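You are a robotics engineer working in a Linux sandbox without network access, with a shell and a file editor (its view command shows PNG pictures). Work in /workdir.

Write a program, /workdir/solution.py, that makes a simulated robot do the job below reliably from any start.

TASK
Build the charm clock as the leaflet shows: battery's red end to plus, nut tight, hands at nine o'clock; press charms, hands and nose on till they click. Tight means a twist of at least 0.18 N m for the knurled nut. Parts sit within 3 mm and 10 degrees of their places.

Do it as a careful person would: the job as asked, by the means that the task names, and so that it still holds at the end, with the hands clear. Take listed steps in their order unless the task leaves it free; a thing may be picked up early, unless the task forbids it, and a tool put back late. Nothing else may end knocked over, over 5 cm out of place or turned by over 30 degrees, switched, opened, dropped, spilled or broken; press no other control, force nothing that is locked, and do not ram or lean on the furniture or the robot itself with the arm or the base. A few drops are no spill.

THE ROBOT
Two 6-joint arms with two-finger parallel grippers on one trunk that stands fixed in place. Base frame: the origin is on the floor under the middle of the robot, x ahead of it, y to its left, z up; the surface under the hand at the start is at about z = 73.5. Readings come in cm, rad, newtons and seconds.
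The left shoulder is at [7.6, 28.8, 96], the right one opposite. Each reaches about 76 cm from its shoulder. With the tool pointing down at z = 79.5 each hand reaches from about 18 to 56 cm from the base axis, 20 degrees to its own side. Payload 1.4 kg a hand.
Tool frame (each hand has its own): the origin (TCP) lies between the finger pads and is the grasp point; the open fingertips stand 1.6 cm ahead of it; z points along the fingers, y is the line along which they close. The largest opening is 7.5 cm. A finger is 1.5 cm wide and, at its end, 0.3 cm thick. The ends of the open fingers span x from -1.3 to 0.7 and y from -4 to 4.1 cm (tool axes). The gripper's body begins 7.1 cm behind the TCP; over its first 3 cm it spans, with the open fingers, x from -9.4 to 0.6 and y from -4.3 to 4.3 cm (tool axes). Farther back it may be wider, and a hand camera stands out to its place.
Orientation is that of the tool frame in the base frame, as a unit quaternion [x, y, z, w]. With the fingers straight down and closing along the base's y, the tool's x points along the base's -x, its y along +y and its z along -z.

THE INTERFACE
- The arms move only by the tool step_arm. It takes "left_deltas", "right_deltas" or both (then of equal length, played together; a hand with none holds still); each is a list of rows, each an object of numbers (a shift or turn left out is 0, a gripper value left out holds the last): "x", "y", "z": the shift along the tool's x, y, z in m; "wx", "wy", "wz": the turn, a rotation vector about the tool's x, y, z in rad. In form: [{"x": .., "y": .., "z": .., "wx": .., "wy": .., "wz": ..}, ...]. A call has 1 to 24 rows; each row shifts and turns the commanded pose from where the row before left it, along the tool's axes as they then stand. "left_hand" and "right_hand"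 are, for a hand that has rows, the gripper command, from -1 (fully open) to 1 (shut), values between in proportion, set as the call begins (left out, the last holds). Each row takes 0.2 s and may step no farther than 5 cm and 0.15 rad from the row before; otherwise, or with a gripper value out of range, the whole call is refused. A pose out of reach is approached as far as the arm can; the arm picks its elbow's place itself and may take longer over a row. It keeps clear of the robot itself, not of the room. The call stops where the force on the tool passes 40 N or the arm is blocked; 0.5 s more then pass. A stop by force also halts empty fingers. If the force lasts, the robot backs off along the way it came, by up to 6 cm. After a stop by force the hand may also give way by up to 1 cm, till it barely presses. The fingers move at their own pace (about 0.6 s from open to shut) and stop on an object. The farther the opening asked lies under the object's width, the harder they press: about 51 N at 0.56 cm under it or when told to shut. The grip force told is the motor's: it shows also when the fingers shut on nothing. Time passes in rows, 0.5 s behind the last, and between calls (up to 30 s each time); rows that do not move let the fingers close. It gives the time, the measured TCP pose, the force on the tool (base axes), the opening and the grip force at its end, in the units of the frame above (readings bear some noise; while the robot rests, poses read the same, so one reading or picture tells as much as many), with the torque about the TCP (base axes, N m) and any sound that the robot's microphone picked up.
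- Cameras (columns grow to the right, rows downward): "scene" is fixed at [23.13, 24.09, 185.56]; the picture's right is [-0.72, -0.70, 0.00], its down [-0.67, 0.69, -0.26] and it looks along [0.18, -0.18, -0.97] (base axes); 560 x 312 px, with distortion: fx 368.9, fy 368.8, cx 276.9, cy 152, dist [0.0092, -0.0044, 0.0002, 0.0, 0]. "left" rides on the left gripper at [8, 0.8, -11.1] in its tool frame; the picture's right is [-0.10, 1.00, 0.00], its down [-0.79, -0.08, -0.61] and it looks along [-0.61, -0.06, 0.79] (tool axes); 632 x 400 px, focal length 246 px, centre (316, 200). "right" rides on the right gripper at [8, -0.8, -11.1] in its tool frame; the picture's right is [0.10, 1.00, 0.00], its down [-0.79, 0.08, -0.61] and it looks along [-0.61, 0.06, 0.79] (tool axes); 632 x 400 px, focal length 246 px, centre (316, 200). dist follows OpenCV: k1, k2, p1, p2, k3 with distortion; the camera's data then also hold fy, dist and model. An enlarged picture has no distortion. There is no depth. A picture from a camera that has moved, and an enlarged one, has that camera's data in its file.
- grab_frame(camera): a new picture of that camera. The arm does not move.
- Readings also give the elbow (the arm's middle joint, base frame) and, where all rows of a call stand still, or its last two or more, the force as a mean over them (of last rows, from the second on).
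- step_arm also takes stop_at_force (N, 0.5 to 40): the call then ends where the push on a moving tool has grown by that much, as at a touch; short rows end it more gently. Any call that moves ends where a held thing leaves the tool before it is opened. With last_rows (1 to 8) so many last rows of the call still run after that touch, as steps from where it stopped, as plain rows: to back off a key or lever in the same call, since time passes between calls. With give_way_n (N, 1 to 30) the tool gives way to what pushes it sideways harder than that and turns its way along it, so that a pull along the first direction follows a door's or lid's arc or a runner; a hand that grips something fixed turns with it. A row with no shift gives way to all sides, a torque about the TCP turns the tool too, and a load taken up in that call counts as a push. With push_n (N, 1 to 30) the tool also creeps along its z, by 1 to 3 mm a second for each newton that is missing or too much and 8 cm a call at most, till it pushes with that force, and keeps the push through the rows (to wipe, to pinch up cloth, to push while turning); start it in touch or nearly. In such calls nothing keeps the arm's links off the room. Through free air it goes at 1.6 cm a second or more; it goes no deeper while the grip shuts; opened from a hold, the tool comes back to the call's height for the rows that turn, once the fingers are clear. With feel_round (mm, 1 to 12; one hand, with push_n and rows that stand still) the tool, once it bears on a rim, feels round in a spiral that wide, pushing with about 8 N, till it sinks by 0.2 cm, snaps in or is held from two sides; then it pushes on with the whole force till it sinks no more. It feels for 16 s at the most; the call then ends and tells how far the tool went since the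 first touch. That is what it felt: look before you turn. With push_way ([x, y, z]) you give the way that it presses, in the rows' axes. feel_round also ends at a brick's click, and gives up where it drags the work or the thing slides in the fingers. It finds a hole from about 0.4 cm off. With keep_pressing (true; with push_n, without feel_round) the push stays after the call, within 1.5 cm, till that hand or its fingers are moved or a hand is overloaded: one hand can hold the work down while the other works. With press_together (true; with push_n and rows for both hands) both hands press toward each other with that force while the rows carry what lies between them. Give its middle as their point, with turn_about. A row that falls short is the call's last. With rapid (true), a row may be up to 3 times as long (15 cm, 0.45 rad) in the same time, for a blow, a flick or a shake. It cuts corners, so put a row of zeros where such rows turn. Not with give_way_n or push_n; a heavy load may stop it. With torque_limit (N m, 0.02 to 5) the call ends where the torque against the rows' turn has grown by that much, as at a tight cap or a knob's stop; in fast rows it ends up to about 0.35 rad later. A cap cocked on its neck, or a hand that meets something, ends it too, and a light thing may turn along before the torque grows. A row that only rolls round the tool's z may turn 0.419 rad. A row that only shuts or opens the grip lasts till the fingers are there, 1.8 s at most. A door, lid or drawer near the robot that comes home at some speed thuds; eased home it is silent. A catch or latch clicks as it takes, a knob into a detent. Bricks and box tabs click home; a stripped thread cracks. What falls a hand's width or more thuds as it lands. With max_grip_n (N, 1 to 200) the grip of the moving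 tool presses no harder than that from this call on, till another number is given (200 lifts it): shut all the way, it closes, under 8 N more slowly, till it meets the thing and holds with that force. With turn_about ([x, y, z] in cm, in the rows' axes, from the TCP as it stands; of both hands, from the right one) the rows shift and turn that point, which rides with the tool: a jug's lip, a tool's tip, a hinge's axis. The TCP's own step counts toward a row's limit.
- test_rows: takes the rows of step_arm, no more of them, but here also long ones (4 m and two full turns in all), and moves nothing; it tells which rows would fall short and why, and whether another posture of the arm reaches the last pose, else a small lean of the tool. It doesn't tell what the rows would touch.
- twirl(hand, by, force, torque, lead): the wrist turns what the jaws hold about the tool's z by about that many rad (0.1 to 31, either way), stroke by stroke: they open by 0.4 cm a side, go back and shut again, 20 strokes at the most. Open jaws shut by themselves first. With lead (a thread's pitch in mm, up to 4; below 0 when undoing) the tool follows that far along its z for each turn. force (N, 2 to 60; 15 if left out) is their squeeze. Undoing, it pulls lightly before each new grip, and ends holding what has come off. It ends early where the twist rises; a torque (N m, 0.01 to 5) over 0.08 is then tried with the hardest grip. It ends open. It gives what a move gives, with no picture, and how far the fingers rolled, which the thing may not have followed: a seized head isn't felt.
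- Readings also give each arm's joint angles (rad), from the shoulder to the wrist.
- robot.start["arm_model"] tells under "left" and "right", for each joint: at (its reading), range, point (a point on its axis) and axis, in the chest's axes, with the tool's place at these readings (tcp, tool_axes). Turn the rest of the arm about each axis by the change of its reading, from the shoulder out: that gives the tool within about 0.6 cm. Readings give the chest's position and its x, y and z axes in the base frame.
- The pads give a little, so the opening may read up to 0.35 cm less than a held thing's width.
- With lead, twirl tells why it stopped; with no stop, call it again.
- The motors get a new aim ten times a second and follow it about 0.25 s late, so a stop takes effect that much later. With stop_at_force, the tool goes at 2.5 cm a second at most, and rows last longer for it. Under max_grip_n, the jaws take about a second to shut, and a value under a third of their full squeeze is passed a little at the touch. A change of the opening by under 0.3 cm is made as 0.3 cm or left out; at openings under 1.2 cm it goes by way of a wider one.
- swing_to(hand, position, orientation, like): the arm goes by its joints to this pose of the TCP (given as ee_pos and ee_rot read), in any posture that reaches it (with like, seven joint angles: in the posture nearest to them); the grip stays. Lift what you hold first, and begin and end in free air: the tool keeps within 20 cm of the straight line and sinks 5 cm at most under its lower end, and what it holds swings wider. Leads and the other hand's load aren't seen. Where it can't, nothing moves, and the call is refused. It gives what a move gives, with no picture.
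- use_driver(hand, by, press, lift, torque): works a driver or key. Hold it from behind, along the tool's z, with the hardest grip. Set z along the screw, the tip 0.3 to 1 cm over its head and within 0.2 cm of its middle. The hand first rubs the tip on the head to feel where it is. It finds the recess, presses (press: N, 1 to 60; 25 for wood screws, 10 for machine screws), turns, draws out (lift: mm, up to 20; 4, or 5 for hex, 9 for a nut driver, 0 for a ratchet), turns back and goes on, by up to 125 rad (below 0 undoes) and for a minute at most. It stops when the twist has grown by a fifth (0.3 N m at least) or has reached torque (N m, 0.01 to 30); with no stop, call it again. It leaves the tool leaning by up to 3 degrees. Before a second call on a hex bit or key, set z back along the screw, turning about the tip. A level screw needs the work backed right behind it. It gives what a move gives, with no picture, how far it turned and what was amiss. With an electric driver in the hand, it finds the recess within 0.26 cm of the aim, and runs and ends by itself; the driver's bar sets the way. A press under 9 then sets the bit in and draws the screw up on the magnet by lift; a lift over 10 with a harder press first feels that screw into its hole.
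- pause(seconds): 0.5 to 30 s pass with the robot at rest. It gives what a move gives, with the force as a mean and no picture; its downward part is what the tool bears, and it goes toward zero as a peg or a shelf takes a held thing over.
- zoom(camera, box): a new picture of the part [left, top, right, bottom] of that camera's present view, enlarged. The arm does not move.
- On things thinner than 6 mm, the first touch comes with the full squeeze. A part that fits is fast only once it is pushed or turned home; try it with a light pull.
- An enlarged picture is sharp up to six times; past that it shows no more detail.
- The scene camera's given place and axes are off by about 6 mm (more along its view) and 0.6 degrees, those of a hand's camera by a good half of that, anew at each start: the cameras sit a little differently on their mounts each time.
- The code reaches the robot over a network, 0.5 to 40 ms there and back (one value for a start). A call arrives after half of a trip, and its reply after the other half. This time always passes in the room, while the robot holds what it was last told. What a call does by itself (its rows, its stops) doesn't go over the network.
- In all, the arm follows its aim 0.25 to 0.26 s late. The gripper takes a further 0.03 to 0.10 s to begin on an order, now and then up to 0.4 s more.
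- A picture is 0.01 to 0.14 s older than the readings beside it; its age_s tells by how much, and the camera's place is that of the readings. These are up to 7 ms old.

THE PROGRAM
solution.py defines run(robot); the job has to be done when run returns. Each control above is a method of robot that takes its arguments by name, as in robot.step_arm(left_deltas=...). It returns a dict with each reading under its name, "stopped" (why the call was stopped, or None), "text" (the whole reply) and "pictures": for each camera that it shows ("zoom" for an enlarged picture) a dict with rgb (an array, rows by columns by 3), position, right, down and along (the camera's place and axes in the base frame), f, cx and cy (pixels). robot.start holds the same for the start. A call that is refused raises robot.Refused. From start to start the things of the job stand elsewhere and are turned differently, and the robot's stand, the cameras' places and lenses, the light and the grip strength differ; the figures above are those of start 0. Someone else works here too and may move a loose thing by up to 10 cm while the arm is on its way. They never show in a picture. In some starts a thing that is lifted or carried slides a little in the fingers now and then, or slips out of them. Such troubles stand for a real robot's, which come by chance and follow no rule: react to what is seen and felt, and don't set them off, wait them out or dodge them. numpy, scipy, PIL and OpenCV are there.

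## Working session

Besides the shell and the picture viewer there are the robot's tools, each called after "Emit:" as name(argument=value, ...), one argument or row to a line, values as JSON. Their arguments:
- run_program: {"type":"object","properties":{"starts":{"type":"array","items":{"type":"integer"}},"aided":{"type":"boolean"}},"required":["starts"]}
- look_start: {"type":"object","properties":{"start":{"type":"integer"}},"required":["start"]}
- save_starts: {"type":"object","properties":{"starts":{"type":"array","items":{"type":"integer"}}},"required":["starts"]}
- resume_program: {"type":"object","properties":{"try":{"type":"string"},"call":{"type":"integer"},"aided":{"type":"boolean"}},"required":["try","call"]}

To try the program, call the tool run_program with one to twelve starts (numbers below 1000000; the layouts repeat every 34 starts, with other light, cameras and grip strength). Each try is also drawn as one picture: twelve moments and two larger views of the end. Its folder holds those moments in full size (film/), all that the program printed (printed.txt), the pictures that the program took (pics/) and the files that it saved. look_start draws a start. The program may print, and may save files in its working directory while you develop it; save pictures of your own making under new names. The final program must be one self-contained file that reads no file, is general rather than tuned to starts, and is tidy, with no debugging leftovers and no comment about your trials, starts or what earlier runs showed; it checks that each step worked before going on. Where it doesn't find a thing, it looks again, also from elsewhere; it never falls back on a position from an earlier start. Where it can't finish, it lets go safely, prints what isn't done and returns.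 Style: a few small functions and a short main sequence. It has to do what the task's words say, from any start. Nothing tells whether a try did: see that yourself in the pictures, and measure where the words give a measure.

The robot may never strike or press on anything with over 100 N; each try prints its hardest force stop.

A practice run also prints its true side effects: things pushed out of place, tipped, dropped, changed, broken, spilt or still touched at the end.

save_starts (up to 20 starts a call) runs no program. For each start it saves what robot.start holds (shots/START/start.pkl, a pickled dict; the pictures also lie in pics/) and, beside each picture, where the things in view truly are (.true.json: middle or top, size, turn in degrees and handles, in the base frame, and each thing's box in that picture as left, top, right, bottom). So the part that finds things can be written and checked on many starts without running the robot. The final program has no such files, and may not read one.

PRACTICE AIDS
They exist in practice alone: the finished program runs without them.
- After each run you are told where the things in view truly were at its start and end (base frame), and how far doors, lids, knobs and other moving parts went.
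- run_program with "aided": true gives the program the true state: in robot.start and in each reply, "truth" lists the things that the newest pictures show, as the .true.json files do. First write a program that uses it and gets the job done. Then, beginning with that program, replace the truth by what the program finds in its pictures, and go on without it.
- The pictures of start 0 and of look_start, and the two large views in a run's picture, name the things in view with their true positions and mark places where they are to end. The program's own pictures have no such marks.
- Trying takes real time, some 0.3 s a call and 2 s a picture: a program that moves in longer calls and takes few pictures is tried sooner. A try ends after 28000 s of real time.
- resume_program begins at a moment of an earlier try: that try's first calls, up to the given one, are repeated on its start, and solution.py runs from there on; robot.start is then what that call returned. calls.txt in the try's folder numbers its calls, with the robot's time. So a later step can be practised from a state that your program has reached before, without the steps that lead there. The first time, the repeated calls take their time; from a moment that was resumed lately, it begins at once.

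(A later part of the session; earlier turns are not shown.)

Emit:
run_program(
  starts=[0,1,5,9,10,11,12,13],
  aided=true,
)

```text
start 0: the program ran to its end; ended at 2091 s after 1187 calls; force stops 0; side effects: none; picture: runs/031_start0/film.png
truly, at the start (base frame, cm): bear face dial middle [50.0, 30.9, 74.3], turned 17.0 degrees; clock battery middle [59.3, 7.2, 74.2], turned 167.0 degrees; knurled nut middle [61.0, -7.0, 73.9], turned -95.0 degrees; red bear charm middle [37.0, -28.5, 74.0], turned -106.0 degrees; pink heart charm middle [31.0, -3.9, 74.0], turned -55.0 degrees; gold star charm middle [63.7, -17.3, 74.0], turned -113.0 degrees; yellow bear charm middle [44.7, -45.6, 74.0], turned 15.0 degrees; gold star charm middle [31.7, -35.4, 74.0], turned -55.0 degrees; pink heart charm middle [47.1, -29.4, 74.0], turned -62.0 degrees; blue bear charm middle [27.3, -14.8, 74.0], turned -23.0 degrees; pink heart charm middle [41.0, -21.0, 74.0], turned -95.0 degrees; gold star charm middle [31.2, -29.7, 74.0], turned 100.0 degrees; green bear charm middle [50.9, -13.5, 74.0], turned -71.0 degrees; gold star charm middle [53.3, -36.4, 74.0], turned -90.0 degrees; pink heart charm middle [42.0, -13.2, 74.0], turned -116.0 degrees; hour hand middle [47.1, -21.0, 73.9], turned -83.0 degrees
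truly, at the end (base frame, cm): bear face dial middle [45.4, -0.3, 77.4], turned -92.0 degrees; knurled nut middle [45.4, -0.4, 78.7], turned -174.0 degrees; red bear charm middle [53.8, -0.6, 77.8], turned -92.0 degrees; pink heart charm middle [52.7, 3.6, 77.8], turned -89.0 degrees; gold star charm middle [41.4, 6.9, 77.8], turned 125.0 degrees; yellow bear charm middle [45.2, -8.6, 77.8], turned -92.0 degrees; gold star charm middle [41.2, -7.4, 77.8], turned -91.0 degrees; pink heart charm middle [38.3, 4.0, 77.8], turned -92.0 degrees; blue bear charm middle [37.2, -0.1, 77.8], turned -91.0 degrees; pink heart charm middle [52.4, -4.7, 77.8], turned -90.0 degrees; gold star charm middle [49.4, -7.5, 77.8], turned -20.0 degrees; green bear charm middle [45.8, 8.0, 77.8], turned -91.0 degrees; gold star charm middle [49.8, 6.9, 77.8], turned -20.0 degrees; pink heart charm middle [38.0, -4.3, 77.8], turned -92.0 degrees; hour hand middle [45.5, 1.3, 79.8], turned -92.0 degrees; minute hand middle [48.2, -0.5, 80.8], turned -92.0 degrees
DONE

start 1: the program ran to its end; ended at 1530 s after 844 calls; force stops 1, the hardest at 40 N; side effects: none; picture: runs/031_start1/film.png
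truly, at the start (base frame, cm): bear face dial middle [46.5, 41.1, 74.3], turned -49.0 degrees; clock battery middle [70.0, 21.7, 74.2], turned -96.0 degrees; knurled nut middle [68.9, 11.7, 73.9], turned 171.0 degrees; red bear charm middle [44.0, -22.5, 74.0], turned -108.0 degrees; pink heart charm middle [43.5, -4.9, 74.0], turned -89.0 degrees; gold star charm middle [48.8, -4.9, 74.0], turned -90.0 degrees; yellow bear charm middle [35.8, -29.7, 74.0], turned -76.0 degrees; gold star charm middle [38.0, -15.2, 74.0], turned -177.0 degrees; pink heart charm middle [49.7, -19.5, 74.0], turned -104.0 degrees; blue bear charm middle [32.2, -1.2, 74.0], turned 17.0 degrees; pink heart charm middle [51.2, -10.9, 74.0], turned -90.0 degrees; gold star charm middle [45.0, -11.1, 74.0], turned -171.0 degrees; green bear charm middle [57.4, -5.8, 74.0], turned -115.0 degrees; gold star charm middle [51.1, -25.6, 74.0], turned -53.0 degrees; pink heart charm middle [38.3, -3.0, 74.0], turned -127.0 degrees; hour hand middle [66.9, -5.8, 73.9], turned -173.0 degrees
truly, at the end (base frame, cm): bear face dial middle [50.8, 9.9, 77.4], turned -90.0 degrees; clock battery middle [45.2, 9.9, 75.4], turned -90.0 degrees; knurled nut middle [50.8, 9.9, 78.7], turned 129.0 degrees; red bear charm middle [44.0, -22.5, 74.0], turned -108.0 degrees; pink heart charm middle [43.5, -4.9, 74.0], turned -89.0 degrees; gold star charm middle [48.8, -4.9, 74.0], turned -90.0 degrees; yellow bear charm middle [35.8, -29.7, 74.0], turned -76.0 degrees; gold star charm middle [38.0, -15.2, 74.0], turned -177.0 degrees; pink heart charm middle [49.7, -19.5, 74.0], turned -104.0 degrees; blue bear charm middle [42.6, 9.9, 77.8], turned -90.0 degrees; pink heart charm middle [51.2, -10.9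, 74.0], turned -90.0 degrees; gold star charm middle [45.0, -11.1, 74.0], turned -171.0 degrees; green bear charm middle [50.9, 18.2, 77.8], turned -90.0 degrees; gold star charm middle [51.1, -25.6, 74.0], turned -53.0 degrees; pink heart charm middle [38.3, -3.0, 74.0], turned -127.0 degrees; hour hand middle [66.9, -5.8, 73.9], turned -173.0 degrees
<run_path>.Trouble: no yellow bear is to be seen

start 5: the program ran to its end; ended at 2161 s after 1247 calls; force stops 0; side effects: none; picture: runs/031_start5/film.png
truly, at the start (base frame, cm): bear face dial middle [44.0, 30.6, 74.3], turned 159.0 degrees; clock battery middle [69.5, 20.6, 74.2], turned 121.0 degrees; knurled nut middle [64.4, 6.7, 73.9], turned 28.0 degrees; red bear charm middle [38.7, -12.3, 74.0], turned -77.0 degrees; pink heart charm middle [45.3, -12.7, 74.0], turned -82.0 degrees; gold star charm middle [54.7, -19.0, 74.0], turned -149.0 degrees; yellow bear charm middle [56.4, -41.7, 74.0], turned 11.0 degrees; gold star charm middle [37.1, -29.8, 74.0], turned -123.0 degrees; pink heart charm middle [49.0, -22.3, 74.0], turned -74.0 degrees; blue bear charm middle [32.7, -10.4, 74.0], turned -104.0 degrees; pink heart charm middle [41.5, -18.8, 74.0], turned -95.0 degrees; gold star charm middle [37.4, -24.5, 74.0], turned -72.0 degrees; green bear charm middle [54.6, -9.5, 74.0], turned -9.0 degrees; gold star charm middle [41.1, -35.2, 74.0], turned 153.0 degrees; pink heart charm middle [49.8, -13.0, 74.0], turned -95.0 degrees; hour hand middle [63.9, -11.8, 73.9], turned 64.0 degrees
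truly, at the end (base frame, cm): bear face dial middle [50.8, 4.8, 77.4], turned -91.0 degrees; knurled nut middle [50.8, 4.8, 78.7], turned -143.0 degrees; red bear charm middle [59.2, 4.6, 77.8], turned -92.0 degrees; pink heart charm middle [58.0, 8.8, 77.8], turned -90.0 degrees; gold star charm middle [55.2, 11.8, 77.8], turned -163.0 degrees; yellow bear charm middle [50.7, -3.5, 77.8], turned -91.0 degrees; gold star charm middle [46.5, -2.1, 77.8], turned -20.0 degrees; pink heart charm middle [43.4, 0.9, 77.8], turned -92.0 degrees; blue bear charm middle [42.6, 5.0, 77.8], turned -92.0 degrees; pink heart charm middle [43.6, 9.2, 77.8], turned -92.0 degrees; gold star charm middle [54.8, -2.3, 77.8], turned -20.0 degrees; green bear charm middle [51.1, 13.1, 77.8], turned -91.0 degrees; gold star charm middle [46.7, 12.0, 77.8], turned 125.0 degrees; pink heart charm middle [57.8, 0.5, 77.8], turned -92.0 degrees; hour hand middle [50.8, 6.6, 79.8], turned -92.0 degrees; minute hand middle [53.5, 4.8, 80.8], turned -91.0 degrees
DONE

start 9: the program ran to its end; ended at 2818 s after 1638 calls; force stops 1, the hardest at 40 N; side effects: none; picture: runs/031_start9/film.png
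truly, at the start (base frame, cm): bear face dial middle [40.7, 32.2, 74.3], turned -78.0 degrees; clock battery middle [65.5, 18.1, 74.2], turned -157.0 degrees; knurled nut middle [63.7, -1.2, 73.9], turned 28.0 degrees; red bear charm middle [41.6, -27.3, 74.0], turned -100.0 degrees; pink heart charm middle [31.5, 1.8, 74.0], turned -105.0 degrees; gold star charm middle [53.6, -18.7, 74.0], turned -83.0 degrees; yellow bear charm middle [51.5, -26.3, 74.0], turned -98.0 degrees; gold star charm middle [42.6, -34.1, 74.0], turned -34.0 degrees; pink heart charm middle [58.4, -23.6, 74.0], turned -112.0 degrees; blue bear charm middle [37.5, -4.7, 74.0], turned -79.0 degrees; pink heart charm middle [39.7, -11.8, 74.0], turned -66.0 degrees; gold star charm middle [34.9, -20.8, 74.0], turned 40.0 degrees; green bear charm middle [57.9, -12.6, 74.0], turned 177.0 degrees; gold star charm middle [62.7, -31.3, 74.0], turned 78.0 degrees; pink heart charm middle [47.7, -15.3, 74.0], turned -89.0 degrees; hour hand middle [65.1, -11.5, 73.9], turned 13.0 degrees
truly, at the end (base frame, cm): bear face dial middle [50.1, 7.3, 77.4], turned -93.0 degrees; knurled nut middle [50.0, 7.3, 78.7], turned -43.0 degrees; red bear charm middle [58.5, 6.8, 77.8], turned -94.0 degrees; pink heart charm middle [57.4, 11.0, 77.8], turned -93.0 degrees; gold star charm middle [53.7, -0.1, 77.8], turned 50.0 degrees; yellow bear charm middle [49.7, -1.0, 77.8], turned -93.0 degrees; gold star charm middle [45.6, 0.5, 77.8], turned -21.0 degrees; pink heart charm middle [43.1, 11.8, 77.8], turned -94.0 degrees; blue bear charm middle [41.9, 7.7, 77.8], turned -94.0 degrees; pink heart charm middle [57.0, 2.7, 77.8], turned -94.0 degrees; gold star charm middle [54.7, 14.3, 77.8],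 turned -21.0 degrees; green bear charm middle [50.7, 15.6, 77.8], turned -94.0 degrees; gold star charm middle [46.4, 14.8, 77.8], turned -21.0 degrees; pink heart charm middle [42.6, 3.5, 77.8], turned -93.0 degrees; hour hand middle [50.2, 9.0, 79.8], turned -94.0 degrees; minute hand middle [52.8, 7.1, 80.8], turned -93.0 degrees
DONE

start 10: the program ran to its end; ended at 1158 s after 627 calls; force stops 0; side effects: none; picture: runs/031_start10/film.png
truly, at the start (base frame, cm): bear face dial middle [29.9, 36.4, 74.3], turned 115.0 degrees; clock battery middle [58.2, 24.6, 74.2], turned 118.0 degrees; knurled nut middle [64.7, 18.5, 73.9], turned 148.0 degrees; red bear charm middle [30.9, -13.3, 74.0], turned 90.0 degrees; pink heart charm middle [37.1, -8.6, 74.0], turned -121.0 degrees; gold star charm middle [62.4, -2.6, 74.0], turned 153.0 degrees; yellow bear charm middle [30.3, -27.2, 74.0], turned 56.0 degrees; gold star charm middle [38.0, -29.7, 74.0], turned -63.0 degrees; pink heart charm middle [52.3, -18.0, 74.0], turned -84.0 degrees; blue bear charm middle [31.0, -3.9, 74.0], turned -63.0 degrees; pink heart charm middle [41.8, -13.4, 74.0], turned -94.0 degrees; gold star charm middle [44.9, -24.4, 74.0], turned 161.0 degrees; green bear charm middle [62.1, 6.6, 74.0], turned -78.0 degrees; gold star charm middle [48.1, -32.7, 74.0], turned 57.0 degrees; pink heart charm middle [49.0, -3.5, 74.0], turned -65.0 degrees; hour hand middle [54.3, -11.5, 73.9], turned 173.0 degrees
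truly, at the end (base frame, cm): bear face dial middle [45.8, 9.8, 77.4], turned -90.0 degrees; clock battery middle [40.2, 10.0, 75.4], turned -91.0 degrees; knurled nut middle [45.8, 9.9, 78.7], turned 19.0 degrees; red bear charm middle [30.9, -13.3, 74.0], turned 90.0 degrees; pink heart charm middle [37.1, -8.6, 74.0], turned -121.0 degrees; gold star charm middle [62.4, -2.6, 74.0], turned 153.0 degrees; yellow bear charm middle [30.3, -27.2, 74.0], turned 56.0 degrees; gold star charm middle [38.0, -29.7, 74.0], turned -63.0 degrees; pink heart charm middle [52.3, -18.0, 74.0], turned -84.0 degrees; blue bear charm middle [37.5, 9.9, 77.8], turned -90.0 degrees; pink heart charm middle [41.8, -13.4, 74.0], turned -94.0 degrees; gold star charm middle [44.9, -24.4, 74.0], turned 161.0 degrees; green bear charm middle [45.9, 18.1, 77.8], turned -90.0 degrees; gold star charm middle [48.1, -32.7, 74.0], turned 57.0 degrees; pink heart charm middle [49.0, -3.5, 74.0], turned -65.0 degrees; hour hand middle [54.3, -11.5, 73.9], turned 173.0 degrees
<run_path>.Trouble: no yellow bear is to be seen

start 11: the program ran to its end; ended at 1370 s after 744 calls; force stops 0; side effects: none; picture: runs/031_start11/film.png
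truly, at the start (base frame, cm): bear face dial middle [49.2, 32.1, 74.3], turned -13.0 degrees; clock battery middle [46.0, 14.7, 74.2], turned 90.0 degrees; knurled nut middle [62.7, -1.4, 73.9], turned -101.0 degrees; red bear charm middle [55.0, -23.5, 74.0], turned -115.0 degrees; pink heart charm middle [31.5, -9.5, 74.0], turned -108.0 degrees; gold star charm middle [52.6, -15.2, 74.0], turned 112.0 degrees; yellow bear charm middle [37.8, -36.3, 74.0], turned -114.0 degrees; gold star charm middle [48.6, -25.6, 74.0], turned -6.0 degrees; pink heart charm middle [38.9, -30.8, 74.0], turned -79.0 degrees; blue bear charm middle [29.3, -18.1, 74.0], turned -150.0 degrees; pink heart charm middle [40.5, -22.4, 74.0], turned -98.0 degrees; gold star charm middle [18.4, -15.6, 74.0], turned -124.0 degrees; green bear charm middle [60.1, -13.3, 74.0], turned -93.0 degrees; gold star charm middle [45.5, -45.2, 74.0], turned 112.0 degrees; pink heart charm middle [43.3, -15.9, 74.0], turned -78.0 degrees; hour hand middle [65.8, -18.8, 73.9], turned -76.0 degrees
truly, at the end (base frame, cm): bear face dial middle [45.8, -0.2, 77.4], turned -92.0 degrees; clock battery middle [40.1, -0.1, 75.4], turned -91.0 degrees; knurled nut middle [45.7, -0.3, 78.7], turned 109.0 degrees; red bear charm middle [55.0, -23.5, 74.0], turned -115.0 degrees; pink heart charm middle [31.5, -9.5, 74.0], turned -108.0 degrees; gold star charm middle [52.6, -15.2, 74.0], turned 112.0 degrees; yellow bear charm middle [37.8, -36.3, 74.0], turned -114.0 degrees; gold star charm middle [48.6, -25.6, 74.0], turned -6.0 degrees; pink heart charm middle [38.9, -30.8, 74.0], turned -79.0 degrees; blue bear charm middle [37.5, 0.1, 77.8], turned -93.0 degrees; pink heart charm middle [40.5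, -22.4, 74.0], turned -98.0 degrees; gold star charm middle [18.4, -15.6, 74.0], turned -124.0 degrees; green bear charm middle [46.1, 8.1, 77.8], turned -93.0 degrees; gold star charm middle [45.5, -45.2, 74.0], turned 112.0 degrees; pink heart charm middle [43.3, -15.9, 74.0], turned -78.0 degrees; hour hand middle [65.8, -18.8, 73.9], turned -76.0 degrees
<run_path>.Trouble: no yellow bear is to be seen

start 12: the program ran to its end; ended at 2026 s after 1130 calls; force stops 0; side effects: none; picture: runs/031_start12/film.png
truly, at the start (base frame, cm): bear face dial middle [33.5, 38.1, 74.3], turned 72.0 degrees; clock battery middle [61.6, 11.9, 74.2], turned 165.0 degrees; knurled nut middle [55.0, 23.4, 73.9], turned -32.0 degrees; red bear charm middle [43.0, -21.4, 74.0], turned -107.0 degrees; pink heart charm middle [51.0, -4.8, 74.0], turned -113.0 degrees; gold star charm middle [53.9, -11.0, 74.0], turned -6.0 degrees; yellow bear charm middle [36.5, -32.8, 74.0], turned 49.0 degrees; gold star charm middle [38.6, -27.0, 74.0], turned 163.0 degrees; pink heart charm middle [54.6, -22.9, 74.0], turned -87.0 degrees; blue bear charm middle [26.1, 0.2, 74.0], turned -129.0 degrees; pink heart charm middle [56.0, -2.8, 74.0], turned -90.0 degrees; gold star charm middle [35.8, -19.6, 74.0], turned 10.0 degrees; green bear charm middle [62.3, 1.6, 74.0], turned -117.0 degrees; gold star charm middle [57.3, -38.2, 74.0], turned 29.0 degrees; pink heart charm middle [40.2, -6.2, 74.0], turned -122.0 degrees; hour hand middle [62.3, -8.3, 73.9], turned 105.0 degrees
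truly, at the end (base frame, cm): bear face dial middle [45.5, 9.9, 77.4], turned -91.0 degrees; clock battery middle [39.9, 9.9, 75.5], turned -91.0 degrees; knurled nut middle [45.5, 9.9, 78.7], turned -155.0 degrees; red bear charm middle [53.8, 9.8, 77.8], turned -91.0 degrees; pink heart charm middle [52.5, 5.7, 77.8], turned -91.0 degrees; gold star charm middle [49.8, 16.9, 77.8], turned -162.0 degrees; yellow bear charm middle [45.4, 1.6, 77.8], turned -91.0 degrees; gold star charm middle [41.1, 2.7, 77.8], turned 125.0 degrees; pink heart charm middle [38.1, 5.9, 77.8], turned -92.0 degrees; blue bear charm middle [37.2, 10.1, 77.8], turned -91.0 degrees; pink heart charm middle [38.3, 14.2, 77.8], turned -91.0 degrees; gold star charm middle [49.5, 2.8, 77.8], turned -18.0 degrees; green bear charm middle [45.7, 18.2, 77.8], turned -91.0 degrees; gold star charm middle [41.5, 17.3, 77.8], turned -19.0 degrees; pink heart charm middle [52.6, 14.0, 77.8], turned -91.0 degrees; hour hand middle [45.5, 11.6, 79.8], turned -91.0 degrees
DONE

start 13: the program ran to its end; ended at 1434 s after 786 calls; force stops 0; side effects: none; picture: runs/031_start13/film.png
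truly, at the start (base frame, cm): bear face dial middle [49.5, 49.3, 74.3], turned 106.0 degrees; clock battery middle [67.5, 31.6, 74.2], turned -6.0 degrees; knurled nut middle [67.4, 23.7, 73.9], turned -52.0 degrees; red bear charm middle [44.3, -1.2, 74.0], turned -95.0 degrees; pink heart charm middle [40.6, 5.1, 74.0], turned -101.0 degrees; gold star charm middle [66.5, -0.8, 74.0], turned -56.0 degrees; yellow bear charm middle [30.2, -7.6, 74.0], turned -60.0 degrees; gold star charm middle [34.9, -14.0, 74.0], turned -4.0 degrees; pink heart charm middle [61.3, -10.9, 74.0], turned -107.0 degrees; blue bear charm middle [38.8, -0.8, 74.0], turned -70.0 degrees; pink heart charm middle [48.3, -6.3, 74.0], turned -83.0 degrees; gold star charm middle [29.3, -1.8, 74.0], turned 134.0 degrees; green bear charm middle [70.8, 12.7, 74.0], turned -36.0 degrees; gold star charm middle [53.3, -20.0, 74.0], turned 177.0 degrees; pink heart charm middle [46.4, 5.8, 74.0], turned -79.0 degrees; hour hand middle [55.5, -1.1, 73.9], turned -168.0 degrees
truly, at the end (base frame, cm): bear face dial middle [50.6, 19.9, 77.4], turned -91.0 degrees; clock battery middle [45.0, 20.0, 75.4], turned -91.0 degrees; knurled nut middle [50.6, 19.8, 78.7], turned -155.0 degrees; red bear charm middle [44.3, -1.2, 74.0], turned -95.0 degrees; pink heart charm middle [40.6, 5.1, 74.0], turned -101.0 degrees; gold star charm middle [66.5, -0.8, 74.0], turned -56.0 degrees; yellow bear charm middle [30.2, -7.6, 74.0], turned -60.0 degrees; gold star charm middle [34.9, -14.0, 74.0], turned -4.0 degrees; pink heart charm middle [61.3, -10.9, 74.0], turned -107.0 degrees; blue bear charm middle [42.4, 20.1, 77.8], turned -92.0 degrees; pink heart charm middle [48.3, -6.3, 74.0],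 turned -83.0 degrees; gold star charm middle [29.3, -1.8, 74.0], turned 134.0 degrees; green bear charm middle [50.9, 28.2, 77.8], turned -91.0 degrees; gold star charm middle [53.3, -20.0, 74.0], turned 177.0 degrees; pink heart charm middle [46.4, 5.8, 74.0], turned -79.0 degrees; hour hand middle [55.5, -1.1, 73.9], turned -168.0 degrees
<run_path>.Trouble: no yellow bear is to be seen
```

```bash
cd /workdir; ls; wc -l src/*; for s in 1 10 11 13; do echo == $s; grep -E "LOOSE|TROUBLE|yellow" runs/031_start$s/text.txt | cut -c1-400 | head -20; done
```

```text
__pycache__
dev
pics
runs
shots
solution.py
src
src_029
start0
   78 src/a_geometry.py
  247 src/b_models.py
  254 src/c_vision.py
  226 src/d_arm.py
   88 src/e_calibrate.py
  201 src/f_bench.py
   94 src/g_plan.py
  178 src/h_handle.py
  154 src/i_fit.py
   42 src/j_main.py
 1562 total
== 1
[80] LOOSE ['battery', 'blue bear', 'dial', 'green bear', 'heart', 'heart', 'heart', 'heart', 'hour hand', 'minute hand', 'nose', 'nut', 'red bear', 'star', 'star', 'star', 'star']
[506] TROUBLE the blue bear has slid too deep between the fingers
[545] STEP 5 yellow bear
[593] TROUBLE no yellow bear is to be seen
[643] TROUBLE no yellow bear is to be seen
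[693] TROUBLE no yellow bear is to be seen
[743] TROUBLE no yellow bear is to be seen
[793] TROUBLE no yellow bear is to be seen
[843] TROUBLE no yellow bear is to be seen
<run_path>.Trouble: no yellow bear is to be seen
== 10
[84] LOOSE ['battery', 'blue bear', 'dial', 'green bear', 'heart', 'heart', 'heart', 'heart', 'hour hand', 'minute hand', 'nose', 'nut', 'red bear', 'star', 'star', 'star', 'star']
[109] TROUBLE the left arm met something: stopped in row 22 (left hand): the held thing left the tool; the commanded pose is now the measured one
[448] STEP 5 yellow bear
[476] TROUBLE no yellow bear is to be seen
[506] TROUBLE no yellow bear is to be seen
[536] TROUBLE no yellow bear is to be seen
[566] TROUBLE no yellow bear is to be seen
[596] TROUBLE no yellow bear is to be seen
[626] TROUBLE no yellow bear is to be seen
<run_path>.Trouble: no yellow bear is to be seen
== 11
[87] LOOSE ['battery', 'blue bear', 'dial', 'green bear', 'heart', 'heart', 'heart', 'heart', 'hour hand', 'minute hand', 'nose', 'nut', 'red bear', 'star', 'star', 'star', 'star']
[204] TROUBLE the nut is out of reach
[223] TROUBLE the nut is out of reach
[564] STEP 5 yellow bear
[593] TROUBLE no yellow bear is to be seen
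[623] TROUBLE no yellow bear is to be seen
[653] TROUBLE no yellow bear is to be seen
[683] TROUBLE no yellow bear is to be seen
[713] TROUBLE no yellow bear is to be seen
[743] TROUBLE no yellow bear is to be seen
<run_path>.Trouble: no yellow bear is to be seen
== 13
[89] LOOSE ['battery', 'blue bear', 'green bear', 'heart', 'heart', 'heart', 'heart', 'hour hand', 'minute hand', 'nose', 'nut', 'red bear', 'star', 'star', 'star', 'star']
[535] STEP 5 yellow bear
[575] TROUBLE no yellow bear is to be seen
[617] TROUBLE no yellow bear is to be seen
[659] TROUBLE no yellow bear is to be seen
[701] TROUBLE no yellow bear is to be seen
[743] TROUBLE no yellow bear is to be seen
[785] TROUBLE no yellow bear is to be seen
<run_path>.Trouble: no yellow bear is to be seen
```

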